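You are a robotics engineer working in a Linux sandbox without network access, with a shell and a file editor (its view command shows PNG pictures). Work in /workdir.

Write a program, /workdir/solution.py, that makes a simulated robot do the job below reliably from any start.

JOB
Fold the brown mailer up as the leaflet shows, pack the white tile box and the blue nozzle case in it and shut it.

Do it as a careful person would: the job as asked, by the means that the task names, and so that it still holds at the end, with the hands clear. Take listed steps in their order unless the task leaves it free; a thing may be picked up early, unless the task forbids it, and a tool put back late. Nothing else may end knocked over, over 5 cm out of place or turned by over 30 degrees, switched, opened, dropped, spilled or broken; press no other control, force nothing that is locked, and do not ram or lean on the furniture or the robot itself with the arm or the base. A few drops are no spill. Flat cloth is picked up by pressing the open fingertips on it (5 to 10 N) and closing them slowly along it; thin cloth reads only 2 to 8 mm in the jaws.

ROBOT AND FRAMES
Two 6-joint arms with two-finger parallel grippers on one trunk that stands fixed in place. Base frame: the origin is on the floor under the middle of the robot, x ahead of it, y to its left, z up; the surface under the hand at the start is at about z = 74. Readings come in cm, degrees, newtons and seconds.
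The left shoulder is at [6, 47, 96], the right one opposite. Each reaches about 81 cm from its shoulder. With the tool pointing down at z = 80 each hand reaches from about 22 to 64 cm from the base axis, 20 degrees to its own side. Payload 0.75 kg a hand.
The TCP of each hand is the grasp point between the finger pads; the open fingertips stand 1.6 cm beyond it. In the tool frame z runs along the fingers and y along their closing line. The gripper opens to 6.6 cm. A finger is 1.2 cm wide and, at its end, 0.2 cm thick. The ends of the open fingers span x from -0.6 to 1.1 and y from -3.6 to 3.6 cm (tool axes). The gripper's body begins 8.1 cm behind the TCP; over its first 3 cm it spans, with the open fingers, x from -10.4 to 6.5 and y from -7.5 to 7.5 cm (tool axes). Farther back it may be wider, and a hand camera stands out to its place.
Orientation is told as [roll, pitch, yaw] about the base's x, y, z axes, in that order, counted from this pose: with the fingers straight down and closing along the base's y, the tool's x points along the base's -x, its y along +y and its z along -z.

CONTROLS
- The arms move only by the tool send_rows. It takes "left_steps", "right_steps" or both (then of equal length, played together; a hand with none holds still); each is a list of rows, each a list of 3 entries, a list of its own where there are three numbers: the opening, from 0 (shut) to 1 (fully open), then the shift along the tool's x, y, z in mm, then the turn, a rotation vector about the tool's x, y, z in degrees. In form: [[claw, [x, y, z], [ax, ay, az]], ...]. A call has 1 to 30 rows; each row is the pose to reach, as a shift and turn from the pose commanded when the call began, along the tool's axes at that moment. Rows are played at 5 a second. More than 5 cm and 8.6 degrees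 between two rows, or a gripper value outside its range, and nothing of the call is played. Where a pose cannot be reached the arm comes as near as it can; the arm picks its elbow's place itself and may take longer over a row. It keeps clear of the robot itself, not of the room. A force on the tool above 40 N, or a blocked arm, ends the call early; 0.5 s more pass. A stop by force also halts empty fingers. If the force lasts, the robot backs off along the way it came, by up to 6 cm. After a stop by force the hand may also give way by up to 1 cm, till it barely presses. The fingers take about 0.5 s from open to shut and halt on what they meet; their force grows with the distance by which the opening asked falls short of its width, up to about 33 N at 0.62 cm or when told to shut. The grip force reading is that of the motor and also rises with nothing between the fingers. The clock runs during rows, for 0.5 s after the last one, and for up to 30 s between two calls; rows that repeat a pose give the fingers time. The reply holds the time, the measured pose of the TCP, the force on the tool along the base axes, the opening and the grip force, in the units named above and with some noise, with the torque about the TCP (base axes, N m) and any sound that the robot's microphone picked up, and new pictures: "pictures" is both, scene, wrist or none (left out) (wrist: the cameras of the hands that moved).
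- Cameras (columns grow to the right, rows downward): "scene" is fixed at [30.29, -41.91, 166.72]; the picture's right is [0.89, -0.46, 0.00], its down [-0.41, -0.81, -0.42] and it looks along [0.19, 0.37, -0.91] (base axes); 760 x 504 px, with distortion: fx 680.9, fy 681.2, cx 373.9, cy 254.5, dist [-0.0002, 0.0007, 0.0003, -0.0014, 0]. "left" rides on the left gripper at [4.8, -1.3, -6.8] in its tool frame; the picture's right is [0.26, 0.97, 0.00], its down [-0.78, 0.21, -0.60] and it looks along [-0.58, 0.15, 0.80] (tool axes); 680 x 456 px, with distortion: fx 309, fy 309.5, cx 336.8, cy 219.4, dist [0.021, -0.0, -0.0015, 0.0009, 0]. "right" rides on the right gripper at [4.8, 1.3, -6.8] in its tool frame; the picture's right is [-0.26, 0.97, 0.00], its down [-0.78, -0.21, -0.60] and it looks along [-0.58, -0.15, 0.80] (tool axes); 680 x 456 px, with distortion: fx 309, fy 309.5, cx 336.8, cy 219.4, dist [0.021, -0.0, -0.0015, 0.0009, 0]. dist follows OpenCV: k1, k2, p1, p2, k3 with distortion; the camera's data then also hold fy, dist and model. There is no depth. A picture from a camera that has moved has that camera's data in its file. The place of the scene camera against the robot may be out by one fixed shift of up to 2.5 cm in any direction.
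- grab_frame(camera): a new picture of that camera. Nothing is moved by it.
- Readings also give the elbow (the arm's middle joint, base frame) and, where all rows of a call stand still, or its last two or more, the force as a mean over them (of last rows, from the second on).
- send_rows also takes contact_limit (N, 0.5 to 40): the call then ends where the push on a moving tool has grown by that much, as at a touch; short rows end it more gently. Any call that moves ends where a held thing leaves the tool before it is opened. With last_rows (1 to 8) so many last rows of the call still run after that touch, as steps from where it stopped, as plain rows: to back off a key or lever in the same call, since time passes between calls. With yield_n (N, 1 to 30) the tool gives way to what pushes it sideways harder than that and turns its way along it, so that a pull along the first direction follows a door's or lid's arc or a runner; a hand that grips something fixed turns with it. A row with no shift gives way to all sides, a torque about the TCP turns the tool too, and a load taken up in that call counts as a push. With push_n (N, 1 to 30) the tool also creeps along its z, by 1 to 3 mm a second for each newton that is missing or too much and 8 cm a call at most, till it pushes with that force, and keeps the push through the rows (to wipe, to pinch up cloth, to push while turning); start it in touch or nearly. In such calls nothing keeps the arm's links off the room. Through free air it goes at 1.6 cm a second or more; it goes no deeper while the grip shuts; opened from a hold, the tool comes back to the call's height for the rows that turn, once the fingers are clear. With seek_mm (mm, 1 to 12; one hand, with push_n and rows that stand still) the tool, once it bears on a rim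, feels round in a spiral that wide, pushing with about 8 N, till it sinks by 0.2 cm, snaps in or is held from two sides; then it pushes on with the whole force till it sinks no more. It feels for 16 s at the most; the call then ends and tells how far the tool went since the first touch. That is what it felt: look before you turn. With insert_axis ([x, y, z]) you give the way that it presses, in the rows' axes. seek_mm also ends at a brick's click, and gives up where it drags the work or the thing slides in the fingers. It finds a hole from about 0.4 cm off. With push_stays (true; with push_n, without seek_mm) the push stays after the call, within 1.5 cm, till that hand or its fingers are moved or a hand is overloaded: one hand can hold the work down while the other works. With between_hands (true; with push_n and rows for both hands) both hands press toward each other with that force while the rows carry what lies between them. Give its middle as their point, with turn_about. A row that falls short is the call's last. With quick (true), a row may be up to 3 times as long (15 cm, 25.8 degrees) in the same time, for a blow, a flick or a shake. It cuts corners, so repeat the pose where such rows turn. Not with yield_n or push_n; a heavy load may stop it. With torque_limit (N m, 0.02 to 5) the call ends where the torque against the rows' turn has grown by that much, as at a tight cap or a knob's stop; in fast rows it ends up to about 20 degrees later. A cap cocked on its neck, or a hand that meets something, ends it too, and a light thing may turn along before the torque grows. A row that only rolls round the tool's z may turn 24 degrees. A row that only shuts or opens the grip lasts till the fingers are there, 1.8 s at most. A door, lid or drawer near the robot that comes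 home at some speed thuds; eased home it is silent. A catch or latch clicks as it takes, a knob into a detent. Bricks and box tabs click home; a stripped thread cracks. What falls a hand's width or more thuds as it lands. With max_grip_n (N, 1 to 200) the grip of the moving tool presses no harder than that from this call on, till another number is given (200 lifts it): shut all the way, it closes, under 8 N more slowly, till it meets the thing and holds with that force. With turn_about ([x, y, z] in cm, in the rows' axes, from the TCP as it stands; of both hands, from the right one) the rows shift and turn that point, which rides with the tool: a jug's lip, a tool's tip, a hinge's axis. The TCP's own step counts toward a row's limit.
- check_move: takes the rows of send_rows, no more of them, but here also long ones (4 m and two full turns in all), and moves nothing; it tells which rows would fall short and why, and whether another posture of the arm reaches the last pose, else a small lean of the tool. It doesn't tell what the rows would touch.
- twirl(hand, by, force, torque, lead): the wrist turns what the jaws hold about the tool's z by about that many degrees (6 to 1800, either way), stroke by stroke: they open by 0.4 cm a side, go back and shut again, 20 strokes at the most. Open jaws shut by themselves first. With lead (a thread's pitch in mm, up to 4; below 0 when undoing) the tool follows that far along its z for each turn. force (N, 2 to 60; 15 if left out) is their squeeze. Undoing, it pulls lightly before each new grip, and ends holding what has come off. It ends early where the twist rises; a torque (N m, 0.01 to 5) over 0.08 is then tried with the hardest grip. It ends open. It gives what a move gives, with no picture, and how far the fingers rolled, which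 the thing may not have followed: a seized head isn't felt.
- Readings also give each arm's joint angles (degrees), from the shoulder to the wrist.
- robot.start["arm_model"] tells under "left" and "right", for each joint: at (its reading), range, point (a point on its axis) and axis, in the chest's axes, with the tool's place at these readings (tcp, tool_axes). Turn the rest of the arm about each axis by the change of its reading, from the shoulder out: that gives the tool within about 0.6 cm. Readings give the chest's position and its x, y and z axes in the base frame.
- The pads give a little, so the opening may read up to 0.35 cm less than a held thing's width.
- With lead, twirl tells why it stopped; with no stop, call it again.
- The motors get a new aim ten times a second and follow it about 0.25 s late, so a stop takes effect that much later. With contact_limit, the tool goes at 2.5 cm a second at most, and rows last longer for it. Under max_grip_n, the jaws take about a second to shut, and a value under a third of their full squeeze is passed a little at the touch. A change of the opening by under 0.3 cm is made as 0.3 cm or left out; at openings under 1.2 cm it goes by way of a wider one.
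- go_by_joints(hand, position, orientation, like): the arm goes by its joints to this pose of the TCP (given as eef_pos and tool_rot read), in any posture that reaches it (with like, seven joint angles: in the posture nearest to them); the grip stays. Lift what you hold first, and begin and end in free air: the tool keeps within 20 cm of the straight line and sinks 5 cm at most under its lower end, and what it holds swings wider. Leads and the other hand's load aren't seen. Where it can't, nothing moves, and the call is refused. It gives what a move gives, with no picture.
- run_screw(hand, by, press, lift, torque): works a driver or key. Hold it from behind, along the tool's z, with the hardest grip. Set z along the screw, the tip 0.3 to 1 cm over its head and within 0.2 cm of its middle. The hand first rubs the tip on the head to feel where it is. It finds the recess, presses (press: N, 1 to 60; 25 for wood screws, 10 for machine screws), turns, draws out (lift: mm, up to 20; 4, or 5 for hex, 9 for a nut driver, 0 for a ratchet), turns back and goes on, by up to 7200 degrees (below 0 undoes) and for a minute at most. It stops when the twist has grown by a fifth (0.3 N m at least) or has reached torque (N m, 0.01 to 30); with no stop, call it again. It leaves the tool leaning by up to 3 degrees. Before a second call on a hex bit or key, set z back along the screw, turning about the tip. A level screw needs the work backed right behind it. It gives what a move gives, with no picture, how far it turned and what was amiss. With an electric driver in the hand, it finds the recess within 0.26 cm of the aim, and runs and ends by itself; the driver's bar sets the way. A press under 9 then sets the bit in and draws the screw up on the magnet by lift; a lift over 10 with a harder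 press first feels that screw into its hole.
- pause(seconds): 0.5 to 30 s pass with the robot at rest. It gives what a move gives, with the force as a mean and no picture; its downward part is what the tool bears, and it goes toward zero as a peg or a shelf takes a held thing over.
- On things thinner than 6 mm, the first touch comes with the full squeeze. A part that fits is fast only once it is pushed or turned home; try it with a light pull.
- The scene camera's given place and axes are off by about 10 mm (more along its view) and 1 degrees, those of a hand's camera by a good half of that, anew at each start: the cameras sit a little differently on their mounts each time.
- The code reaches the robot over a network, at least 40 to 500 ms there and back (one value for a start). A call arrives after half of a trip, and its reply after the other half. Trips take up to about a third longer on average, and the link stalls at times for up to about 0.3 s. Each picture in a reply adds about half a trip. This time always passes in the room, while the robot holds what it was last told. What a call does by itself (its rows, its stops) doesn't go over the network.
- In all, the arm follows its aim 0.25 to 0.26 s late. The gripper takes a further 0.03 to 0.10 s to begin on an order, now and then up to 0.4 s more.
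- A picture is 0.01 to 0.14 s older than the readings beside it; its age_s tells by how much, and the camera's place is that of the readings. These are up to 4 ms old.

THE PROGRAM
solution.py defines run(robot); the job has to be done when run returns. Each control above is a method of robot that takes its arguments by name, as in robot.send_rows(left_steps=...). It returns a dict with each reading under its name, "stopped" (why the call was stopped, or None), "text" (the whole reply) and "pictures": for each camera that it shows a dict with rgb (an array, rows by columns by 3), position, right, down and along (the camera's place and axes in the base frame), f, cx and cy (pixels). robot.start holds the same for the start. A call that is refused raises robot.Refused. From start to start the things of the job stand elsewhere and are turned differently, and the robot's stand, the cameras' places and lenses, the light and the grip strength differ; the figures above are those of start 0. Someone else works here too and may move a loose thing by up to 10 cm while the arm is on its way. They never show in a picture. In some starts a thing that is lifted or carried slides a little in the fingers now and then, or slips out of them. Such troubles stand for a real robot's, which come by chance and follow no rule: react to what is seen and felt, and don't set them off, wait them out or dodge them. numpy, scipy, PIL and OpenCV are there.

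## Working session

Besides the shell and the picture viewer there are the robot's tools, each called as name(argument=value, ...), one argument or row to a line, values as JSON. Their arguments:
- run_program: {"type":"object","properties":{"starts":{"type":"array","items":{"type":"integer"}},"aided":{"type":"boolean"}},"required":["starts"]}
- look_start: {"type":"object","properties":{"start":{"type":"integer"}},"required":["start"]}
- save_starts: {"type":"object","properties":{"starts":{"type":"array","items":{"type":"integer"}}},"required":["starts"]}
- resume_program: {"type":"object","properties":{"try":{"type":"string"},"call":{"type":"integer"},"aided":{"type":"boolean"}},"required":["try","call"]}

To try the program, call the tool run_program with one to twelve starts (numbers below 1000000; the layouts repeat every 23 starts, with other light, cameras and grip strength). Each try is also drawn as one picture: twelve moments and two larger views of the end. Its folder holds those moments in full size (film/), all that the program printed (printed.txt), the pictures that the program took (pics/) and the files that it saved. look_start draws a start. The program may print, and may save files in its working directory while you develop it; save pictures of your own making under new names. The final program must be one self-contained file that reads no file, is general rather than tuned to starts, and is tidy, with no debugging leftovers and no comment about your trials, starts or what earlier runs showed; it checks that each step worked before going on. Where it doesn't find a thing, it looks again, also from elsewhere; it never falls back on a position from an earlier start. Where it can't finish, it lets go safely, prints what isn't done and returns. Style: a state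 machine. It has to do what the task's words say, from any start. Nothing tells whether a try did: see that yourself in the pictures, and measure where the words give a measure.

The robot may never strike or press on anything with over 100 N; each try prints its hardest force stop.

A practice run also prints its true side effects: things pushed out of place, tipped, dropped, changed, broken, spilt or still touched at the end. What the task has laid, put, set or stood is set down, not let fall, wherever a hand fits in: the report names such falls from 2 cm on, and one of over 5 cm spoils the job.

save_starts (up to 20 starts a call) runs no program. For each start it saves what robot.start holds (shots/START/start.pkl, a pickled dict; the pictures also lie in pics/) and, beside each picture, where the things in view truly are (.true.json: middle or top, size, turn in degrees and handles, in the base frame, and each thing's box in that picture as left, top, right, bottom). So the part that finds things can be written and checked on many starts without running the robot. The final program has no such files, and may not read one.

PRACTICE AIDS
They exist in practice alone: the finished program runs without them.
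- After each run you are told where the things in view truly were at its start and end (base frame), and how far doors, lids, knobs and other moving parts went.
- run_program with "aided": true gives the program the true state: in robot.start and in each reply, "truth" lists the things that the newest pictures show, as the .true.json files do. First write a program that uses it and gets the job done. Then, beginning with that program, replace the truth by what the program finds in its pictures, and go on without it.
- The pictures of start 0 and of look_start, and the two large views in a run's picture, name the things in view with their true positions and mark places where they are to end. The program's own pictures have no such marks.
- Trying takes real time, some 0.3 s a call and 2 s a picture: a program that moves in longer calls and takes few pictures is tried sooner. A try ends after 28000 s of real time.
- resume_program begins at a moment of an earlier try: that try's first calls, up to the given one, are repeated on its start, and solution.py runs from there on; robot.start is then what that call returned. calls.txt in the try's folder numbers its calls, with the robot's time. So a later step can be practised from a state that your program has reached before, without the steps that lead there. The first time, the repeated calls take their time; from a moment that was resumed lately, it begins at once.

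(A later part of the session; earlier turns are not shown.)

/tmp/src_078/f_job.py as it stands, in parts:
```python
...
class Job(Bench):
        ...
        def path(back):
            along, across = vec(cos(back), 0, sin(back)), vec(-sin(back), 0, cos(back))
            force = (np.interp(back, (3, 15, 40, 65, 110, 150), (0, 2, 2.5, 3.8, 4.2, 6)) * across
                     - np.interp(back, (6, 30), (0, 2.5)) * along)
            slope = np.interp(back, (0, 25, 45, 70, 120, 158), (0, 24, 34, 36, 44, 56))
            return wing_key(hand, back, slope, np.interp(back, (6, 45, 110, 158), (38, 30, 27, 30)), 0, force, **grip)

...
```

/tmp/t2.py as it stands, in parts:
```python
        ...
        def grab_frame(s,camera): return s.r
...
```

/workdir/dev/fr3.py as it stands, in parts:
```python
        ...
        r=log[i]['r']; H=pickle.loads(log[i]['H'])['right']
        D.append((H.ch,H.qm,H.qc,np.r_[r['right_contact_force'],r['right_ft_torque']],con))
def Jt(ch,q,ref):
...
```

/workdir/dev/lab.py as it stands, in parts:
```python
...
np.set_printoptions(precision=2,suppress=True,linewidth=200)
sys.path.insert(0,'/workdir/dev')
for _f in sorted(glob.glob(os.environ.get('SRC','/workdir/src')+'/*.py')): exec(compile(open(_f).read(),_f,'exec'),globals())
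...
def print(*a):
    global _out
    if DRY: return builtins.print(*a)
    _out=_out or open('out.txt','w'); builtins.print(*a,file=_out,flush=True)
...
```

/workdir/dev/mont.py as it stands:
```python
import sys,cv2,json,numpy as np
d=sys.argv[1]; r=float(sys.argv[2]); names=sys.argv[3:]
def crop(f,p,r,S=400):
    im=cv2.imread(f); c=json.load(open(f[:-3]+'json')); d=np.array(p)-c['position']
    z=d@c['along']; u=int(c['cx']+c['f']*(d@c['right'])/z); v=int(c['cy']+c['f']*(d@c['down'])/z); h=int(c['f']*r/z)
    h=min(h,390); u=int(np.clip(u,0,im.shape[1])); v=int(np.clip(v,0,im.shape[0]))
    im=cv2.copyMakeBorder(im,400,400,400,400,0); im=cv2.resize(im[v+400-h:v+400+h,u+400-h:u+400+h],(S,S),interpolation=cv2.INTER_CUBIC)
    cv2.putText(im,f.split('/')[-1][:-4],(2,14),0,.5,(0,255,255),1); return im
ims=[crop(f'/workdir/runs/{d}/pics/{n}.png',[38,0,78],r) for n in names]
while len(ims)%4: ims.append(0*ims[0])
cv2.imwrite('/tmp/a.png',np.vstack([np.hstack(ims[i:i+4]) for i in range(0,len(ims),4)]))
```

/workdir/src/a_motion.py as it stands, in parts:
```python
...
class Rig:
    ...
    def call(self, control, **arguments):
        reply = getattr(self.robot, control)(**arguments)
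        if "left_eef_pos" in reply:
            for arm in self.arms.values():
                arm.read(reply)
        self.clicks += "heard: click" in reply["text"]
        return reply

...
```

run_program(
  starts=[113,201],
  aided=true,
)

```text
start 113: the program ran to its end; ended at 268 s after 175 calls; force stops 0; side effects: none; picture: runs/079_start113/film.png
truly, at the start (base frame, cm): brown mailer middle [38.8, -25.5, 74.1], turned -75.0 degrees; white tile box middle [54.4, 12.9, 74.8], turned -83.0 degrees; brown mailer inside top [39.2, -25.4, 74.3], turned -75.0 degrees; blue nozzle case middle [50.3, -38.6, 74.9], turned -85.0 degrees; brown mailer left inner wall middle [34.2, -8.0, 74.1], turned to -0.0 degrees (shut 90.0, open 0.0); brown mailer left wall top middle [35.1, -11.2, 74.1], turned to -0.0 degrees (shut 90.0, open 0.0); brown mailer right front ear middle [34.1, -37.1, 74.1], turned to -0.0 degrees (shut 90.0, open 0.0); brown mailer front wall middle [31.4, -27.5, 74.1], turned to 0.0 degrees (shut 90.0, open 0.0); brown mailer left outer wall middle [35.9, -14.5, 74.1], turned to -0.0 degrees (shut 90.0, open 0.0); brown mailer right outer wall middle [41.7, -36.6, 74.1], turned to -0.0 degrees (shut 90.0, open 0.0); brown mailer left front ear middle [29.0, -17.8, 74.1], turned to -0.0 degrees (shut 90.0, open 0.0); brown mailer right wall top middle [42.6, -39.8, 74.1], turned to -0.0 degrees (shut 90.0, open 0.0); brown mailer right inner wall middle [43.4, -43.0, 74.1], turned to -0.0 degrees (shut 90.0, open 0.0); brown mailer left back ear middle [43.6, -13.9, 74.1], turned to 0.0 degrees (shut 90.0, open 0.0); brown mailer right back ear middle [48.7, -33.3, 74.1], turned to 0.0 degrees (shut 90.0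, open 0.0); brown mailer back wall middle [46.3, -23.6, 74.1], turned to -0.0 degrees (shut 90.0, open 0.0)
truly, at the end (base frame, cm): brown mailer middle [35.8, -0.7, 74.1], turned -92.0 degrees; white tile box middle [53.9, 32.1, 74.8], turned -25.0 degrees; brown mailer inside top [36.2, -0.7, 74.3], turned -92.0 degrees; blue nozzle case middle [53.1, -39.9, 74.9], turned -155.0 degrees; brown mailer left lid wing middle [46.7, 8.2, 82.3], turned to 17.5 degrees (shut 90.0, open 0.0); brown mailer right lid wing middle [46.2, -10.5, 81.7], turned to 1.3 degrees (shut 90.0, open 0.0); brown mailer right back ear middle [41.3, -10.9, 76.8], turned to -8.5 degrees (shut 90.0, open 0.0); brown mailer left back ear middle [42.1, 9.0, 76.8], turned to -8.5 degrees (shut 90.0, open 0.0); brown mailer right wall top middle [35.2, -15.5, 74.2], turned to 1.1 degrees (shut 90.0, open 0.0); brown mailer left front ear middle [30.4, 9.5, 76.8], turned to -0.0 degrees (shut 90.0, open 0.0); brown mailer right front ear middle [29.7, -10.5, 76.8], turned to -0.1 degrees (shut 90.0, open 0.0); brown mailer right inner wall middle [35.1, -18.8, 74.2], turned to 0.2 degrees (shut 90.0, open 0.0); brown mailer left wall top middle [36.3, 14.1, 74.2], turned to 0.2 degrees (shut 90.0, open 0.0); brown mailer right outer wall middle [35.3, -12.1, 74.2], turned to 0.0 degrees (shut 90.0, open 0.0); brown mailer lid middle [46.6, -1.1, 81.7], turned to -46.3 degrees (shut 90.0, open 0.0); brown mailer left inner wall middle [36.5, 17.4, 74.2], turned to 0.0 degrees (shut 90.0, open 0.0)
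truly, parts that move: brown mailer left inner wall turns from 90 (shut) to 0 (open) degrees: -0 at the start, -0.3 to -0 on the way, 0 at the end; brown mailer left wall top turns from 90 (shut) to 0 (open) degrees: -0 at the start, -0.2 to 0.2 on the way, 0.2 at the end; brown mailer right front ear turns from 90 (shut) to 0 (open) degrees: -0 at the start, -0.1 to -0 on the way, -0.1 at the end; brown mailer front wall turns from 90 (shut) to 0 (open) degrees: 0 at the start, 0 to 134.2 on the way, 67.7 at the end; brown mailer left outer wall turns from 90 (shut) to 0 (open) degrees: -0 at the start, -0 to 0.2 on the way, 0 at the end; brown mailer right outer wall turns from 90 (shut) to 0 (open) degrees: -0 at the start, -0 to 3.4 on the way, 0 at the end; brown mailer left front ear turns from 90 (shut) to 0 (open) degrees: -0 at the start, -0 to -0 on the way, -0 at the end; brown mailer right wall top turns from 90 (shut) to 0 (open) degrees: -0 at the start, -0.3 to 3.4 on the way, 1.1 at the end

start 201: the program ran to its end; ended at 331 s after 188 calls; force stops 0; side effects: none; picture: runs/079_start201/film.png
truly, at the start (base frame, cm): brown mailer middle [35.8, 5.3, 74.1], turned -79.0 degrees; white tile box middle [29.4, 34.4, 74.8], turned -48.0 degrees; brown mailer inside top [36.2, 5.4, 74.3], turned -79.0 degrees; blue nozzle case middle [42.4, -28.5, 74.9], turned -122.0 degrees; brown mailer right inner wall middle [39.1, -12.4, 74.1], turned to -0.0 degrees (shut 90.0, open 0.0); brown mailer right wall top middle [38.5, -9.2, 74.1], turned to -0.0 degrees (shut 90.0, open 0.0); brown mailer right front ear middle [30.2, -5.9, 74.1], turned to -0.0 degrees (shut 90.0, open 0.0); brown mailer right outer wall middle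 [37.9, -5.9, 74.1], turned to -0.0 degrees (shut 90.0, open 0.0); brown mailer left inner wall middle [32.4, 23.1, 74.1], turned to -0.0 degrees (shut 90.0, open 0.0); brown mailer left back ear middle [41.4, 16.6, 74.1], turned to 0.0 degrees (shut 90.0, open 0.0); brown mailer left wall top middle [33.1, 19.9, 74.1], turned to -0.0 degrees (shut 90.0, open 0.0); brown mailer left lid wing middle [49.0, 17.4, 74.1], turned to 0.0 degrees (shut 90.0, open 0.0); brown mailer left outer wall middle [33.7, 16.5, 74.1], turned to -0.0 degrees (shut 90.0, open 0.0); brown mailer right back ear middle [45.1, -3.1, 74.1], turned to 0.0 degrees (shut 90.0, open 0.0); brown mailer front wall middle [28.3, 3.9, 74.1], turned to 0.0 degrees (shut 90.0, open 0.0); brown mailer back wall middle [43.4, 6.8, 74.1], turned to -0.0 degrees (shut 90.0, open 0.0)
truly, at the end (base frame, cm): brown mailer middle [36.6, -1.0, 74.1], turned -91.0 degrees; white tile box middle [29.8, 44.1, 74.8], turned -25.0 degrees; brown mailer inside top [37.0, -1.0, 74.3], turned -91.0 degrees; blue nozzle case middle [52.5, -32.1, 74.9], turned -155.0 degrees; brown mailer left lid wing middle [47.2, 8.0, 82.3], turned to 17.8 degrees (shut 90.0, open 0.0); brown mailer right lid wing middle [47.0, -10.7, 81.7], turned to 1.2 degrees (shut 90.0, open 0.0); brown mailer right back ear middle [42.2, -11.1, 76.8], turned to -9.4 degrees (shut 90.0, open 0.0); brown mailer left back ear middle [42.7, 8.8, 76.8], turned to -9.4 degrees (shut 90.0, open 0.0); brown mailer right wall top middle [36.2, -15.8, 74.2], turned to 1.1 degrees (shut 90.0, open 0.0); brown mailer right front ear middle [30.5, -10.9, 76.8], turned to 0.1 degrees (shut 90.0, open 0.0); brown mailer left front ear middle [31.0, 9.1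, 76.8], turned to 0.0 degrees (shut 90.0, open 0.0); brown mailer left wall top middle [36.9, 13.8, 74.2], turned to 0.2 degrees (shut 90.0, open 0.0); brown mailer right inner wall middle [36.1, -19.1, 74.2], turned to 0.2 degrees (shut 90.0, open 0.0); brown mailer lid middle [47.3, -1.3, 81.7], turned to -47.9 degrees (shut 90.0, open 0.0); brown mailer right outer wall middle [36.3, -12.4, 74.2], turned to 0.0 degrees (shut 90.0, open 0.0); brown mailer left inner wall middle [37.0, 17.1, 74.2], turned to 0.0 degrees (shut 90.0, open 0.0)
truly, parts that move: brown mailer right inner wall turns from 90 (shut) to 0 (open) degrees: -0 at the start, -0 to 0.2 on the way, 0.2 at the end; brown mailer right wall top turns from 90 (shut) to 0 (open) degrees: -0 at the start, -0 to 3.4 on the way, 1.1 at the end; brown mailer right front ear turns from 90 (shut) to 0 (open) degrees: -0 at the start, -0 to 0.1 on the way, 0.1 at the end; brown mailer right outer wall turns from 90 (shut) to 0 (open) degrees: -0 at the start, -0 to 3.4 on the way, 0 at the end; brown mailer left inner wall turns from 90 (shut) to 0 (open) degrees: -0 at the start, -0 to -0 on the way, 0 at the end; brown mailer left back ear turns from 90 (shut) to 0 (open) degrees: 0 at the start, -21.5 to 0.2 on the way, -9.4 at the end; brown mailer left wall top turns from 90 (shut) to 0 (open) degrees: -0 at the start, -0 to 0.2 on the way, 0.2 at the end; brown mailer left lid wing turns from 90 (shut) to 0 (open) degrees: 0 at the start, -1.7 to 36.9 on the way, 17.8 at the end
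```

```bash
cd /workdir; for s in 113 201; do sed -n '/^== BACK/,$p' runs/079_start$s/out.txt | cut -c1-235; done; python3 dev/mont.py 078_start113 24 180_scene 191_scene 192_left 193_right 199_scene 200_left 156_scene 157_right
```

```text
== BACK #146 221s 05:34 F=88
 #147 225s raise_back:337 |l[15.4 12.9  1.8] d[-0.   0.  -0.1] F[-10   4   6] w3.28 |err[ 0.5 -0.1] -2 F=88
 #148 226s slip_under:386<raise_back:338 |r[-4.8 -5.2  4.7] d[-0.1  0.4  0.3] F[ 7  8 -2] w0.2 |err[0.6 0.2] -1 tilt7 F=89
 #149 228s slip_under:387<raise_back:338 |l[15.4  9.1  1.8] d[-0.1 -0.1 -0.1] F[-10   6   5] w3.28 |err[0.5 0.3] -1 tilt7 F=89
 #150 230s slip_under:388<raise_back:338 |r[-5.  -5.   3.9] d[-0.3 -0.2  0. ] F[ 4  8 10] w0.2 |err[0.5 0.6] 1 F=86 lW=7
 #151 232s raise_back:339 |r[-2.1 -5.1  2.8] d[ 0.1 -0.3 -0.2] F[-9 -7 18] w0.24 |err[0.5 0.6] 1 F=134 lW=7
 #152 235s raise_back:340 |r[-6.2 -4.7  3.5] d[-0.4  0.1 -0.1] F[ 7  9 -7] w2.28 |err[0.5 0.6] 1 tilt2 F=68
 #153 237s raise_back:341 |r[-3.   1.6  7.9] d[-0.3  0.1 -0.1] F[ -6 -10   1] w0.0 |err[0.5 0.7] 1 tilt2 F=68
LOOK #154 p55 raise_back:347  err[ 0.6 -0. ] -0 tilt2 mis[0] F=66/68 B=4/2 L=-0/1 lW=6/3 (0.2s)
 #155 239s press_base:152<raise_back:351 |r[-3.   1.5  3. ] d[-0.3  0.  -0.3] F[1 2 4] w0.0 |err[ 0.6 -0. ] -0 tilt2 F=68 B=2 lW=3
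 #156 240s press_base:153<raise_back:351 |r[-2.9  1.5  0.4] d[-0.2 -0.   0.1] F[ 0 -3 19] w0.0 |err[ 0.5 -0.2] 1 F=68 B=3 lW=7
 #157 242s raise_back:354 |l[14.6  9.2  1.2] d[ 0.9  1.2 -0.2] F[4 4 6] w2.6 |err[ 0.4 -0.2] 1 F=68 B=4 lW=11
 #158 243s pinch:146<raise_back:355 |l[14.6  8.7  1.2] d[ 0.8  0.7 -0. ] F[-9  6  6] w0.2 |err[ 0.4 -0.2] 1 F=68 lW=37
 #159 244s raise_back:360 |r[-2.8  1.5  0.4] d[-0.1  0.   0.1] F[ 0 -1 21] w0.0 |err[ 0.4 -0.2] 1 F=68 lW=38
 #160 245s follow:396<raise_back:371 |l[13.8  8.8  3.8] d[-0.   0.2 -0.3] F[ 16  -7 -12] w0.16 |r[-2.9  1.5  0.4] d[-0.2  0.   0.1] F[-2  4 24] w0.0 |err[ 0.5 -0.2] 1 F=68 B=14 lW=36
 #161 247s follow:396<raise_back:371 |l[12.5  8.9  6. ] d[-0.1  0.3 -0.2] F[ 16  -4 -10] w0.16 |r[-2.9  1.6  0.4] d[-0.2  0.1  0.1] F[-5  1 24] w0.0 |err[ 0.5 -0.3] 1 F=68 B=31 lW=33
 #162 248s follow:396<raise_back:371 |l[11.1  8.9  7.6] d[-0.2  0.3 -0.1] F[17 -4 -8] w0.2 |r[-2.8  1.6  0.4] d[-0.1  0.1  0.1] F[-6  1 26] w0.0 |err[ 0.5 -0.3] 1 F=68 B=46 lW=31 L=-8
 #163 250s follow:396<raise_back:371 |l[9.7 9.  8.5] d[-0.2  0.3 -0. ] F[17 -4 -5] w0.2 |r[-2.8  1.6  0.4] d[-0.1  0.1  0.1] F[-11  -5  25] w0.0 |err[ 0.5 -0.3] 1 F=68 B=61 lW=30 L=-18
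 #164 251s follow:396<raise_back:371 |l[7.8 9.  9.3] d[-0.2  0.3  0.1] F[13 -1 -2] w0.2 |r[-2.8  1.6  0.4] d[-0.1  0.1  0.1] F[-5  3 24] w0.0 |err[ 0.5 -0.3] 1 F=68 B=78 lW=29 L=-34
 #165 252s follow:396<raise_back:371 |l[5.9 9.  9.5] d[-0.2  0.3  0.2] F[13  0  1] w0.2 |r[-2.8  1.6  0.4] d[-0.1  0.1  0.1] F[-5  1 25] w0.0 |err[ 0.5 -0.3] 1 F=68 B=95 lW=28 L=-48
 #166 254s follow:396<raise_back:371 |l[4.2 9.1 9.1] d[-0.   0.4  0.2] F[7 3 6] w0.2 |r[-2.8  1.5  0.4] d[-0.1  0.   0.1] F[-8 -5 24] w0.0 |err[ 0.5 -0.3] 1 F=68 B=111 lW=27 L=-62
 #167 255s follow:396<raise_back:371 |l[1.9 9.1 7.5] d[-0.4  0.4 -0.5] F[ 1  8 15] w0.2 |r[-2.8  1.5  0.4] d[-0.1  0.   0.1] F[-3  3 23] w0.0 |err[ 0.4 -0.3] 1 F=68 B=138 lW=27 L=-89
 #168 257s follow:396<raise_back:371 |l[1.3 9.  7. ] d[0.4 0.4 0.4] F[-1  7 23] w0.2 |r[-2.8  1.5  0.4] d[-0.1  0.   0.1] F[-2 -2 21] w0.0 |err[ 0.4 -0.3] 1 F=68 lBE=-21 rBE=-21 B=145 lW=28 L=-93
 #169 260s raise_back:374 |l[8.7 8.8 8.8] d[ 0.2  0.1 -0.1] F[-8  4  5] w2.68 |r[-2.8  1.5  0.4] d[-0.1 -0.   0.1] F[-1 -2 21] w0.0 |err[ 0.4 -0.2] 1 F=68 lBE=-8 rBE=-8 B=75 lW=17 L=-47
 #170 261s raise_back:375 |l[ 6.5 13.4 10.1] d[-0.1  0.1 -0.2] F[ 8 -4 -9] w2.68 |err[ 0.4 -0.2] 1 F=68 lBE=-8 rBE=-8 B=70 lW=18 L=-46
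 #171 263s raise_back:376 |r[-2.8  1.6  7.9] d[-0.1  0.1 -0.4] F[ 2  1 -8] w0.0 |err[ 0.4 -0.2] 1 F=68 lBE=-8 rBE=-8 B=70 lW=18 L=-46
 #172 267s inspect:135<raise_back:381 |l[ 3.  14.1 19.2] d[ 0.1 -0.1  0.1] F[-1  0 -6] w6.56 |r[  3.1 -14.3  19. ] d[ 0.2 -0.3 -0.2] F[ 2  2 -6] w6.6 |err[ 0.4 -0.2] 1 F=68? lBE=-8 rBE=-8 B=70? lW=18 L=-46
LOOK #175 p56 inspect:136<raise_back:381 lr err[ 0.5 -0.1] -0 mis[0, 1, 1] F=68 B=69 L=-46/-46 lBE=-9/-8 lW=18/18 rBE=-9/-8 (1.4s)
== END #175 267.3s RIGHT_EARS tries {'CLEAR': 2, 'CENTRE': 2} F=68? lBE=-8 rBE=-8 B=70? lW=18 L=-46 cpu 27 rss 302 05:35
== BACK #159 274s 05:35 F=87
 #160 278s raise_back:337 |l[15.4 12.9  1.6] d[-0.1 -0.  -0.3] F[-11   5   5] w3.3 |err[-0.1 -0.1] -1 F=87
 #161 280s slip_under:386<raise_back:338 |r[-4.7 -5.2  4.8] d[-0.   0.3  0.4] F[ 7  9 -4] w0.22 |err[0.1 0.1] -2 tilt7 F=88
 #162 282s slip_under:387<raise_back:338 |l[15.4  9.1  1.8] d[-0.  -0.1 -0.1] F[-10   6   5] w3.3 |err[0.1 0.2] -2 tilt7 F=88
 #163 285s slip_under:388<raise_back:338 |r[-4.8 -4.9  4. ] d[-0.1 -0.1  0.1] F[ 6 11  7] w0.22 |err[-0.1  0.3] -0 tilt1 lW=8 F=86
 #164 287s raise_back:339 |r[-2.  -4.9  3. ] d[ 0.3 -0.1  0.1] F[-8 -3 16] w0.24 |err[-0.1  0.3] -0 lW=9 F=131
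 #165 290s raise_back:340 |r[-5.9 -4.7  3.7] d[-0.1  0.1  0. ] F[ 7 10 -6] w2.31 |err[-0.1  0.4] 1 tilt2 F=67
 #166 293s raise_back:341 |r[-2.9  1.5  8. ] d[-0.2  0.  -0. ] F[ -7 -11   1] w0.0 |err[-0.1  0.4] 1 tilt2 F=67
LOOK #167 p63 raise_back:347  err[ 0.2 -0.1] 0 tilt2 mis[0] F=65/67 B=5/2 L=2/1 lW=6/3 (0.2s)
 #168 295s press_base:152<raise_back:351 |r[-2.5  1.5  3.2] d[ 0.2  0.  -0. ] F[1 2 4] w0.0 |err[ 0.2 -0.1] 0 tilt2 lW=3 F=67 B=2
 #169 297s press_base:153<raise_back:351 |r[-2.6  1.4  0.4] d[ 0.1 -0.1  0.1] F[-3 -3 12] w0.0 |err[ 0.2 -0.1] 0 lW=8 F=67 B=4
 #170 298s raise_back:354 |l[14.9  9.5  1.1] d[ 1.2  1.5 -0.3] F[7 4 6] w2.54 |err[ 0.2 -0. ] 0 lW=8 F=67 B=3
 #171 300s pinch:146<raise_back:355 |l[14.9  9.   1.6] d[1.1 1.  0.4] F[-10   9   8] w0.19 |err[ 0.2 -0.1] 1 lW=37 F=67
 #172 301s raise_back:360 |r[-2.6  1.3  0.3] d[ 0.1 -0.2  0.1] F[-2 -3 18] w0.0 |err[ 0.2 -0.1] 1 lW=37 F=67
 #173 303s follow:396<raise_back:371 |l[14.1  9.   4.2] d[ 0.   0.1 -0.3] F[ 17  -7 -11] w0.19 |r[-2.6  1.3  0.4] d[ 0.1 -0.2  0.1] F[-8 -6 21] w0.0 |err[ 0.2 -0.1] 1 tilt1 lW=36 F=67 B=13
 #174 305s follow:396<raise_back:371 |l[12.6  9.1  6.6] d[-0.2  0.1 -0.1] F[ 15  -6 -10] w0.19 |r[-2.7  1.4  0.3] d[ 0.  -0.1  0.1] F[-4  2 23] w0.0 |err[ 0.2 -0.1] 0 lW=33 F=67 B=31
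 #175 307s follow:396<raise_back:371 |l[11.3  9.2  8. ] d[-0.2  0.1 -0.1] F[17 -6 -8] w0.19 |r[-2.7  1.4  0.3] d[ 0.  -0.1  0.1] F[-7  1 22] w0.0 |err[ 0.2 -0.1] 0 lW=31 F=67 B=45 L=-7
 #176 309s follow:396<raise_back:371 |l[9.8 9.2 9. ] d[-0.2  0.2  0.1] F[18 -6 -6] w0.22 |r[-2.7  1.4  0.3] d[ 0.  -0.1  0.1] F[-7  1 22] w0.0 |err[ 0.2 -0.1] 0 lW=30 F=67 B=59 L=-16
 #177 310s follow:396<raise_back:371 |l[8.1 9.2 9.8] d[-0.1  0.2  0.2] F[15 -4 -3] w0.22 |r[-2.7  1.4  0.3] d[ 0.  -0.1  0.1] F[-5  1 23] w0.0 |err[ 0.2 -0.1] 0 lW=29 F=67 B=76 L=-30
 #178 312s follow:396<raise_back:371 |l[ 6.1  9.3 10. ] d[-0.1  0.2  0.3] F[13 -2  2] w0.22 |r[-2.6  1.4  0.3] d[ 0.1 -0.1  0.1] F[-8 -3 21] w0.0 |err[ 0.2 -0.1] 0 lW=27 F=67 B=93 L=-44
 #179 314s follow:396<raise_back:371 |l[4.2 9.3 9.6] d[-0.2  0.3  0.4] F[8 1 6] w0.21 |r[-2.6  1.4  0.3] d[ 0.1 -0.1  0.1] F[-4  1 22] w0.0 |err[ 0.2 -0.1] 0 lW=26 F=67 B=112 L=-62
 #180 316s follow:396<raise_back:371 |l[2.  9.4 7.9] d[-0.5  0.3 -0.4] F[ 1  7 15] w0.21 |r[-2.6  1.3  0.3] d[ 0.1 -0.2  0.1] F[-1  2 22] w0.0 |err[ 0.2 -0.1] 0 lW=26 F=67 B=138 L=-91
 #181 317s follow:396<raise_back:371 |l[1.3 9.3 7.5] d[0.4 0.3 0.4] F[-1  6 21] w0.24 |r[-2.6  1.3  0.3] d[ 0.1 -0.2  0.1] F[-2 -3 20] w0.0 |err[ 0.2 -0.1] 0 lBE=-22 lW=26 rBE=-22 F=67 B=145 L=-94
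 #182 321s raise_back:374 |l[8.8 9.1 9.1] d[ 0.1 -0.  -0.2] F[-9  5  5] w2.69 |r[-2.6  1.3  0.3] d[ 0.1 -0.2  0.1] F[-4 -4 21] w0.0 |err[ 0.2 -0. ] 0 lBE=-9 lW=17 rBE=-9 F=67 B=74 L=-48
 #183 322s raise_back:375 |l[ 6.7 13.3 10.2] d[ 0. -0. -0.] F[  9  -5 -10] w2.69 |err[ 0.2 -0. ] 0 lBE=-9 lW=18 rBE=-9 F=67 B=72 L=-48
 #184 324s raise_back:376 |r[-2.5  1.4  8.1] d[ 0.2 -0.1 -0.2] F[ 0  0 -7] w0.0 |err[ 0.1 -0.1] 0 lBE=-9 lW=18 rBE=-9 F=67 B=72 L=-48
 #185 329s inspect:135<raise_back:381 |l[ 2.9 14.2 19.1] d[ 0.1  0.1 -0. ] F[ 1 -1 -7] w6.59 |r[  3.  -14.3  19. ] d[ 0.2 -0.2 -0.2] F[ 0  1 -7] w6.59 |err[ 0.1 -0.1] 0 lBE=-9 lW=18 rBE=-9 F=67? B=72? L=-48
LOOK #188 p64 inspect:136<raise_back:381 lr err[ 0.1 -0.1] -0 mis[0, 1, 1] F=67 B=71 L=-48/-48 lBE=-10/-9 lW=19/18 rBE=-10/-9 (1.6s)
== END #188 329.2s RIGHT_EARS tries {} lBE=-9 lW=18 rBE=-9 F=67? B=72? L=-48 cpu 28 rss 304 05:37
```

View /tmp/a.png

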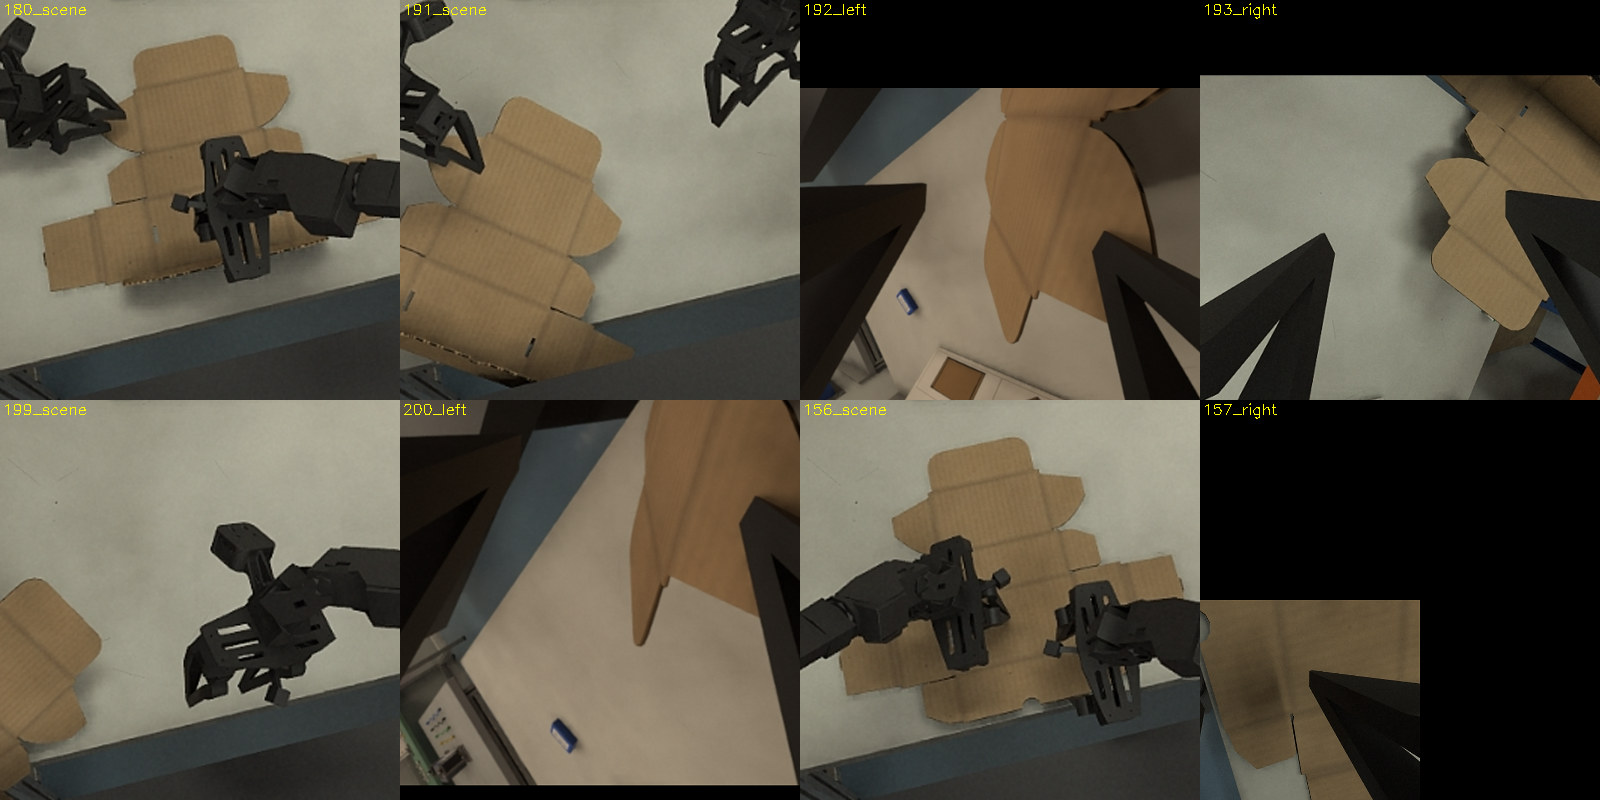

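```bash
cd /workdir && grep -h "raise_back:35[3-6]\|raise_back:34[0-9] |l\|pinch.*raise_back" runs/06[01]_*/out.txt runs/070*/out.txt | cut -c1-170 | head -50; cat > solution.py <<'EOF'
import sys; sys.path.insert(0,'/workdir/dev')
from lab import *
def run(robot):
    def show(tag,r):
        T={}
        for c in('scene','left','right'):
            q=robot.grab_frame(camera=c); T.update({t['name'].replace('brown mailer ',''):t for t in q['truth']})
        print(tag,r['left_eef_pos'],r['left_tool_rot'],r['left_gripper_width'],r['left_contact_force'],r['right_eef_pos'],r['right_contact_force'])
        print('    ',[(n,T[n]['centre'],T[n].get('now',T[n]['yaw']),T[n].get('tilt')) for n in('brown mailer','back wall','lid','left lid wing') if n in T])
    show('start',robot.start)
    r=robot.send_rows(left_steps=[[0,[0,0,0],[0,0,0]]]*3,max_grip_n=33); show('shut',r)
    r=robot.send_rows(left_steps=[[.3,[0,0,0],[0,0,0]]]*3); show('open',r)
EOF
```

```text
 #154 230s raise_back:343 |l[14.6  9.2  1.2] d[ 0.9  1.2 -0.2] F[5 3 4] w2.62 |err[ 0.  -0.2] 0 B=4 F=68 lW=10
 #155 231s pinch:142<raise_back:345 |l[14.6  8.7  1.3] d[0.8 0.8 0.1] F[-12   7   6] w0.19 |err[ 0.  -0.2] 0 F=68 lW=38
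 #132 200s raise_back:343 |l[15.1  9.9  1.3] d[ 1.4  2.  -0.1] F[5 5 6] w2.76 |err[-0.1 -0.2] 1 F=66 B=2 lW=7
 #156 243s raise_back:343 |l[14.6  9.2  1.2] d[ 0.9  1.2 -0.2] F[4 5 6] w2.59 |err[-0.  -0.1] 1 F=70 B=4 lW=11
 #157 244s pinch:142<raise_back:345 |l[14.6  8.8  1.4] d[0.8 0.8 0.1] F[-8  7  7] w0.19 |err[-0.1 -0.1] -0 F=70 lW=38
 #129 209s raise_back:343 |l[15.   9.7  1.3] d[ 1.3  1.7 -0.1] F[9 2 2] w2.65 |err[-0.  -0.1] -0 F=67 B=3 lW=8
 #130 210s pinch:142<raise_back:345 |l[14.6  8.7  1.4] d[0.8 0.8 0.1] F[-9  6  6] w0.19 |err[-0.  -0.1] -0 F=67 lW=38
 #148 227s raise_back:343 |l[14.9  9.2  1.2] d[ 1.1  1.2 -0.2] F[2 4 6] w2.65 |err[-0.2  0.1] 0 lW=11 B=4 F=67
 #149 228s pinch:142<raise_back:345 |l[14.8  8.8  1.3] d[1.  0.9 0.1] F[ 7 -3 -1] w0.2 |err[-0.1  0.1] 0 lW=37 F=67
 #173 274s raise_back:343 |l[14.7  9.   1.3] d[ 1.   1.1 -0.1] F[8 0 0] w2.77 |err[-0.2  0.1] -0 lW=18 F=71
 #174 275s pinch:142<raise_back:345 |l[14.5  8.7  1.2] d[ 0.7  0.7 -0. ] F[-11   8   6] w0.2 |err[-0.2  0.1] -0 lW=37 F=71
 #147 210s raise_back:343 |l[14.6  9.1  1.2] d[ 0.9  1.1 -0.2] F[1 2 4] w2.67 |err[0.6 0.1] 0 B=4 F=68 lW=11
 #148 211s pinch:142<raise_back:345 |l[14.5  8.7  1.2] d[ 0.8  0.7 -0. ] F[-14   9   6] w0.22 |err[0.6 0.1] -1 F=68 lW=37
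 #157 245s raise_back:343 |l[14.7  9.4  1.3] d[ 0.9  1.4 -0.1] F[3 4 7] w2.78 |err[-0.2  0.2] -1 lW=10 B=3 F=67
 #158 246s pinch:142<raise_back:345 |l[14.7  8.9  1.5] d[1.  0.9 0.3] F[-7  7  8] w0.19 |err[-0.2  0.3] -1 lW=37 F=67
 #153 217s raise_back:343 |l[15.1  9.8  1.2] d[ 1.4  1.8 -0.2] F[5 5 6] w2.51 |err[-0.2 -0. ] 1 B=3 F=67 lW=8
 #177 260s raise_back:343 |l[14.9  9.5  1.2] d[ 1.2  1.5 -0.2] F[6 3 6] w2.55 |err[-0.1 -0. ] 1 B=4 F=71 lW=9
 #178 261s pinch:142<raise_back:345 |l[14.8  9.   1.4] d[1.  1.  0.2] F[-11   8   6] w0.22 |err[-0.1 -0. ] -0 F=71 lW=37
 #148 219s raise_back:343 |l[14.5  9.   1.1] d[ 0.8  1.  -0.3] F[5 3 5] w2.63 |err[-0.1  0.3] 1 F=67 B=4 lW=11
 #149 220s pinch:142<raise_back:345 |l[14.5  8.7  1.2] d[ 0.7  0.7 -0. ] F[-11   8   4] w0.18 |err[-0.1  0.3] -0 F=67 lW=38
 #161 267s raise_back:343 |l[15.1  9.6  1.3] d[ 1.3  1.6 -0.1] F[14  0 -2] w2.78 |err[ 0.4 -0.1] -0 F=67 B=4 lW=9
 #162 269s pinch:142<raise_back:345 |l[14.9  9.1  1.4] d[1.1 1.1 0.2] F[-13   9   8] w0.22 |err[ 0.5 -0.1] -0 F=67 lW=37
 #141 204s raise_back:343 |l[14.8  9.5  1.2] d[ 1.1  1.5 -0.2] F[4 5 6] w2.6 |err[0.3 0.2] 1 lW=9 B=3 F=67
 #142 205s pinch:142<raise_back:345 |l[14.7  8.9  1.6] d[1.  0.9 0.3] F[10 -4  0] w0.18 |err[0.4 0.3] 1 lW=36 F=67
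 #166 247s raise_back:343 |l[13.9  8.4  1.4] d[0.2 0.5 0. ] F[3 1 3] w2.63 |err[0.2 0.1] 0 lW=24 F=71
 #167 248s pinch:142<raise_back:345 |l[13.9  8.3  1.2] d[ 0.1  0.3 -0.1] F[-13   6   4] w0.18 |err[0.2 0.2] 0 lW=38 F=71
 #169 296s raise_back:343 |l[14.8  9.4  1.2] d[ 1.   1.4 -0.1] F[3 4 5] w2.62 |err[ 0.3 -0.2] 0 F=68 B=4 lW=11
 #170 298s pinch:142<raise_back:345 |l[14.7  8.9  1.4] d[1.  0.9 0.1] F[-10   7   7] w0.19 |err[ 0.3 -0.2] 0 F=68 lW=37
 #131 198s raise_back:343 |l[14.8  9.3  1.2] d[ 1.   1.4 -0.2] F[3 3 6] w2.67 |err[0.1 0.2] 1 F=68 B=3 lW=10
 #132 200s pinch:142<raise_back:345 |l[14.7  8.9  1.4] d[0.9 1.  0.2] F[-9  7  6] w0.2 |err[0.1 0.2] -0 F=68 lW=37
 #169 246s pinch:146<raise_back:351 |l[13.7  7.9  1.2] d[-0.1 -0.1 -0.1] F[-9  4  4] w0.0 |err[0.4 0.2] 4 F=66
 #197 293s pinch:146<raise_back:351 |l[13.6  7.8  1.1] d[-0.1 -0.2 -0.1] F[-13   4   6] w0.0 |err[0.4 0. ] 2 F=71
 #225 341s pinch:146<raise_back:351 |l[13.6  7.8  1.1] d[-0.2 -0.2 -0.1] F[-13   4   7] w0.0 |err[0.5 0.1] 3 F=71
 #253 389s pinch:146<raise_back:351 |l[15.   8.6  2.3] d[1.2 0.6 1. ] F[-12   6  11] w0.36 |err[ 0.5 -0. ] 1 F=72 lW=28
 #254 390s raise_back:356 |r[-2.7  1.3  0.4] d[-0.  -0.2  0.1] F[ 1  1 23] w0.0 |err[ 0.5 -0. ] 1 F=72 lW=28
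 #129 218s pinch:146<raise_back:351 |l[14.8  9.1  1.6] d[1.  1.1 0.4] F[-9  8  7] w0.21 |err[-0.3  0. ] 1 F=69 lW=36
 #130 219s raise_back:356 |r[-2.6  1.1  0.4] d[ 0.1 -0.4  0.1] F[-3 -5 20] w0.0 |err[-0.3  0. ] 1 F=69 lW=37
```

resume_program(
  try="078_start113",
  call=160,
  aided=true,
)

```text
start 113: the program crashed; ended at 234 s after 3 calls; force stops 0; side effects: lab mailer is still touched; lab mailer left dust is still touched; picture: runs/080_start113/film.png
truly, at the start (base frame, cm): brown mailer middle [38.8, -25.5, 74.1], turned -75.0 degrees; white tile box middle [54.4, 12.9, 74.8], turned -83.0 degrees; brown mailer inside top [39.2, -25.4, 74.3], turned -75.0 degrees; blue nozzle case middle [50.3, -38.6, 74.9], turned -85.0 degrees; brown mailer left inner wall middle [34.2, -8.0, 74.1], turned to -0.0 degrees (shut 90.0, open 0.0); brown mailer left wall top middle [35.1, -11.2, 74.1], turned to -0.0 degrees (shut 90.0, open 0.0); brown mailer right front ear middle [34.1, -37.1, 74.1], turned to -0.0 degrees (shut 90.0, open 0.0); brown mailer front wall middle [31.4, -27.5, 74.1], turned to 0.0 degrees (shut 90.0, open 0.0); brown mailer left outer wall middle [35.9, -14.5, 74.1], turned to -0.0 degrees (shut 90.0, open 0.0); brown mailer right outer wall middle [41.7, -36.6, 74.1], turned to -0.0 degrees (shut 90.0, open 0.0); brown mailer left front ear middle [29.0, -17.8, 74.1], turned to -0.0 degrees (shut 90.0, open 0.0); brown mailer right wall top middle [42.6, -39.8, 74.1], turned to -0.0 degrees (shut 90.0, open 0.0); brown mailer right inner wall middle [43.4, -43.0, 74.1], turned to -0.0 degrees (shut 90.0, open 0.0); brown mailer left back ear middle [43.6, -13.9, 74.1], turned to 0.0 degrees (shut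 90.0, open 0.0); brown mailer right back ear middle [48.7, -33.3, 74.1], turned to 0.0 degrees (shut 90.0, open 0.0); brown mailer back wall middle [46.3, -23.6, 74.1], turned to -0.0 degrees (shut 90.0, open 0.0)
truly, at the end (base frame, cm): brown mailer middle [36.0, -0.5, 74.1], turned -91.0 degrees; white tile box middle [53.4, 32.2, 74.8], turned -25.0 degrees; brown mailer inside top [36.4, -0.5, 74.3], turned -91.0 degrees; blue nozzle case middle [53.2, -40.0, 74.9], turned -156.0 degrees; brown mailer left lid wing middle [51.3, 8.7, 74.1], turned to -0.0 degrees (shut 90.0, open 0.0); brown mailer front wall middle [30.2, -0.5, 76.9], turned to 66.8 degrees (shut 90.0, open 0.0); brown mailer left back ear middle [43.7, 9.4, 74.2], turned to 1.4 degrees (shut 90.0, open 0.0); brown mailer left front ear middle [30.4, 9.5, 76.8], turned to 0.0 degrees (shut 90.0, open 0.0); brown mailer lid middle [51.3, -0.7, 74.1], turned to 0.0 degrees (shut 90.0, open 0.0); brown mailer back wall middle [43.7, -0.6, 74.1], turned to -0.0 degrees (shut 90.0, open 0.0); brown mailer right front ear middle [30.1, -10.5, 76.8], turned to 0.0 degrees (shut 90.0, open 0.0); brown mailer left outer wall middle [36.2, 10.9, 74.2], turned to 0.2 degrees (shut 90.0, open 0.0); brown mailer right outer wall middle [35.9, -11.9, 74.2], turned to 0.2 degrees (shut 90.0, open 0.0); brown mailer tuck flap middle [58.4, -0.8, 74.1], turned to 0.0 degrees (shut 90.0, open 0.0); brown mailer left wall top middle [36.2, 14.2, 74.2], turned to 0.2 degrees (shut 90.0, open 0.0); brown mailer right back ear middle [43.5, -10.6, 74.2], turned to 1.3 degrees (shut 90.0, open 0.0)
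truly, parts that move: brown mailer left inner wall turns from 90 (shut) to 0 (open) degrees: -0 at the start, -0.3 to -0 on the way, 0 at the end; brown mailer left wall top turns from 90 (shut) to 0 (open) degrees: -0 at the start, -0.2 to 0.2 on the way, 0.2 at the end; brown mailer right front ear turns from 90 (shut) to 0 (open) degrees: -0 at the start, -0 to -0 on the way, 0 at the end; brown mailer front wall turns from 90 (shut) to 0 (open) degrees: 0 at the start, 0 to 132.2 on the way, 66.8 at the end; brown mailer left outer wall turns from 90 (shut) to 0 (open) degrees: -0 at the start, -0 to 0.2 on the way, 0.2 at the end; brown mailer right outer wall turns from 90 (shut) to 0 (open) degrees: -0 at the start, -0 to 0.6 on the way, 0.2 at the end; brown mailer left front ear turns from 90 (shut) to 0 (open) degrees: -0 at the start, -0 to -0 on the way, 0 at the end; brown mailer right wall top turns from 90 (shut) to 0 (open) degrees: -0 at the start, -0.2 to 0.4 on the way, 0.3 at the end
Traceback (most recent call last):
  File "solution.py", line 10, in run
    show('start',robot.start)
    ~~~~^^^^^^^^^^^^^^^^^^^^^
  File "solution.py", line 9, in show
    print('    ',[(n,T[n]['centre'],T[n].get('now',T[n]['yaw']),T[n].get('tilt')) for n in('brown mailer','back wall','lid','left lid wing') if n in T])
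                                                   ~~~~^^^^^^^
KeyError: 'yaw'
```

```bash
cd /workdir; cat runs/080_start113/out.txt; ls runs/080_start113/pics/*.png
```

```text
start [51.87, 10.27, 76.89] [-53.4, -2.2, 4.4] 2.6 [9.4, 1.4, 3.5] [34.06, -0.9, 76.06] [-2.9, -5.9, 14.6]
runs/080_start113/pics/192_scene.png
runs/080_start113/pics/193_left.png
runs/080_start113/pics/194_right.png
```

```bash
cd /workdir && cat > solution.py <<'EOF'
import sys; sys.path.insert(0,'/workdir/dev')
from lab import *
def run(robot):
    def show(tag,r):
        T={}
        for c in('scene','left','right'):
            q=robot.grab_frame(camera=c); T.update({t['name'].replace('brown mailer ',''):t for t in q['truth']})
        print(tag,r['left_eef_pos'],r['left_tool_rot'],r['left_gripper_width'],r['left_contact_force'],r['right_eef_pos'],r['right_contact_force'])
        print('    ',[(n,T[n]['centre'],T[n].get('now',T[n].get('yaw')),T[n].get('tilt')) for n in('brown mailer','back wall','lid','left lid wing') if n in T])
    show('start',robot.start)
    r=robot.send_rows(left_steps=[[0,[0,0,0],[0,0,0]]]*3,max_grip_n=33); show('shut',r)
    r=robot.send_rows(left_steps=[[.16,[0,0,0],[0,0,0]]]*3); show('open',r)
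    r=robot.send_rows(left_steps=[[.16,[0,0,-15*i],[0,0,0]] for i in range(1,5)]); show('back',r)
EOF
```

```text
(no output)
```

resume_program(
  try="078_start113",
  call=160,
  aided=true,
)

```text
start 113: the program ran to its end; ended at 240 s after 15 calls; force stops 0; side effects: lab mailer is still touched; lab mailer left dust is still touched; picture: runs/081_start113/film.png
truly, at the start (base frame, cm): brown mailer middle [38.8, -25.5, 74.1], turned -75.0 degrees; white tile box middle [54.4, 12.9, 74.8], turned -83.0 degrees; brown mailer inside top [39.2, -25.4, 74.3], turned -75.0 degrees; blue nozzle case middle [50.3, -38.6, 74.9], turned -85.0 degrees; brown mailer left inner wall middle [34.2, -8.0, 74.1], turned to -0.0 degrees (shut 90.0, open 0.0); brown mailer left wall top middle [35.1, -11.2, 74.1], turned to -0.0 degrees (shut 90.0, open 0.0); brown mailer right front ear middle [34.1, -37.1, 74.1], turned to -0.0 degrees (shut 90.0, open 0.0); brown mailer front wall middle [31.4, -27.5, 74.1], turned to 0.0 degrees (shut 90.0, open 0.0); brown mailer left outer wall middle [35.9, -14.5, 74.1], turned to -0.0 degrees (shut 90.0, open 0.0); brown mailer right outer wall middle [41.7, -36.6, 74.1], turned to -0.0 degrees (shut 90.0, open 0.0); brown mailer left front ear middle [29.0, -17.8, 74.1], turned to -0.0 degrees (shut 90.0, open 0.0); brown mailer right wall top middle [42.6, -39.8, 74.1], turned to -0.0 degrees (shut 90.0, open 0.0); brown mailer right inner wall middle [43.4, -43.0, 74.1], turned to -0.0 degrees (shut 90.0, open 0.0); brown mailer left back ear middle [43.6, -13.9, 74.1], turned to 0.0 degrees (shut 90.0, open 0.0); brown mailer right back ear middle [48.7, -33.3, 74.1], turned to 0.0 degrees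 (shut 90.0, open 0.0); brown mailer back wall middle [46.3, -23.6, 74.1], turned to -0.0 degrees (shut 90.0, open 0.0)
truly, at the end (base frame, cm): brown mailer middle [35.3, 0.4, 74.5], turned -83.0 degrees; white tile box middle [53.4, 32.2, 74.8], turned -25.0 degrees; brown mailer inside top [35.7, 0.5, 74.7], turned -83.0 degrees; blue nozzle case middle [53.2, -40.0, 74.9], turned -156.0 degrees; brown mailer left lid wing middle [49.1, 11.5, 76.7], turned to 13.7 degrees (shut 90.0, open 0.0); brown mailer front wall middle [29.3, -0.3, 76.8], turned to 66.4 degrees (shut 90.0, open 0.0); brown mailer left back ear middle [41.5, 11.3, 75.4], turned to 1.4 degrees (shut 90.0, open 0.0); brown mailer left front ear middle [28.2, 9.6, 76.7], turned to 0.0 degrees (shut 90.0, open 0.0); brown mailer back wall middle [42.9, 1.3, 75.3], turned to 5.3 degrees (shut 90.0, open 0.0); brown mailer lid middle [50.3, 2.2, 76.2], turned to -4.4 degrees (shut 90.0, open 0.0); brown mailer right front ear middle [30.6, -10.2, 76.7], turned to 0.0 degrees (shut 90.0, open 0.0); brown mailer left outer wall middle [33.9, 11.7, 74.5], turned to 1.0 degrees (shut 90.0, open 0.0); brown mailer right outer wall middle [36.7, -10.9, 74.5], turned to 1.0 degrees (shut 90.0, open 0.0); brown mailer tuck flap middle [57.4, 3.1, 76.9], turned to 0.6 degrees (shut 90.0, open 0.0); brown mailer left wall top middle [33.5, 15.1, 74.6], turned to 0.2 degrees (shut 90.0, open 0.0); brown mailer right back ear middle [43.9, -8.6, 75.3], turned to 1.3 degrees (shut 90.0, open 0.0)
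truly, parts that move: brown mailer left inner wall turns from 90 (shut) to 0 (open) degrees: -0 at the start, -0 to -0 on the way, -0 at the end; brown mailer left wall top turns from 90 (shut) to 0 (open) degrees: -0 at the start, -0 to 0.2 on the way, 0.2 at the end; brown mailer right front ear turns from 90 (shut) to 0 (open) degrees: -0 at the start, -0 to -0 on the way, 0 at the end; brown mailer front wall turns from 90 (shut) to 0 (open) degrees: 0 at the start, 0 to 66.8 on the way, 66.4 at the end; brown mailer left outer wall turns from 90 (shut) to 0 (open) degrees: -0 at the start, -0 to 1 on the way, 1 at the end; brown mailer right outer wall turns from 90 (shut) to 0 (open) degrees: -0 at the start, -0 to 1 on the way, 1 at the end; brown mailer left front ear turns from 90 (shut) to 0 (open) degrees: -0 at the start, -0 to -0 on the way, 0 at the end; brown mailer right wall top turns from 90 (shut) to 0 (open) degrees: -0 at the start, -0 to -0 on the way, -0 at the end
```

```bash
cd /workdir; cat runs/081_start113/out.txt; python3 - <<'EOF'
import cv2,glob,numpy as np
fs=sorted(f for f in glob.glob('/workdir/runs/081_start113/pics/*left.png') if not f.split('/')[-1].startswith('000'))
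print(fs)
ims=[cv2.convertScaleAbs(cv2.imread(f),alpha=1.5) for f in fs[:4]]
cv2.imwrite('/tmp/a.png',np.vstack([np.hstack(ims[:2]),np.hstack(ims[2:])]))
EOF
```

```text
start [51.87, 10.27, 76.89] [-53.4, -2.2, 4.4] 2.6 [9.4, 1.4, 3.5] [34.06, -0.9, 76.06] [-2.9, -5.9, 14.6]
     [('brown mailer', [36.0, -0.5, 74.1], -91.0, 0), ('back wall', [43.7, -0.6, 74.1], -0.0, None), ('lid', [51.3, -0.7, 74.1], 0.0, None), ('left lid wing', [51.3, 8.7, 74.1], -0.0, None)]
shut [52.02, 10.64, 76.7] [-52.9, -3.2, 3.9] 0.0 [2.9, 4.1, 1.0] [34.06, -0.9, 76.07] [-3.4, -6.8, 15.0]
     [('brown mailer', [36.0, -0.6, 74.1], -92.0, 0), ('back wall', [43.7, -0.9, 74.3], 2.6, None), ('lid', [51.3, -1.1, 74.5], -1.5, None), ('left lid wing', [51.5, 8.3, 74.9], 11.6, None)]
open [51.91, 10.46, 76.64] [-52.8, -3.0, 4.1] 1.12 [6.9, 2.6, 1.3] [34.03, -0.88, 76.07] [-3.1, -4.4, 16.0]
     [('brown mailer', [36.0, -0.6, 74.1], -91.0, 0), ('back wall', [43.7, -0.8, 74.2], 0.8, None), ('lid', [51.2, -0.9, 74.2], -1.4, None), ('left lid wing', [51.4, 8.5, 74.4], 5.8, None)]
back [49.61, 13.28, 78.91] [-52.3, -1.2, 2.0] 1.12 [12.9, -10.0, -12.0] [33.35, -0.31, 76.21] [-3.3, -1.1, 16.2]
     [('brown mailer', [35.3, 0.4, 74.5], -83.0, 4), ('back wall', [42.9, 1.3, 75.3], 5.3, None), ('lid', [50.3, 2.2, 76.2], -4.4, None), ('left lid wing', [49.1, 11.5, 76.7], 13.7, None)]
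['/workdir/runs/081_start113/pics/194_left.png', '/workdir/runs/081_start113/pics/198_left.png', '/workdir/runs/081_start113/pics/202_left.png', '/workdir/runs/081_start113/pics/206_left.png']
```

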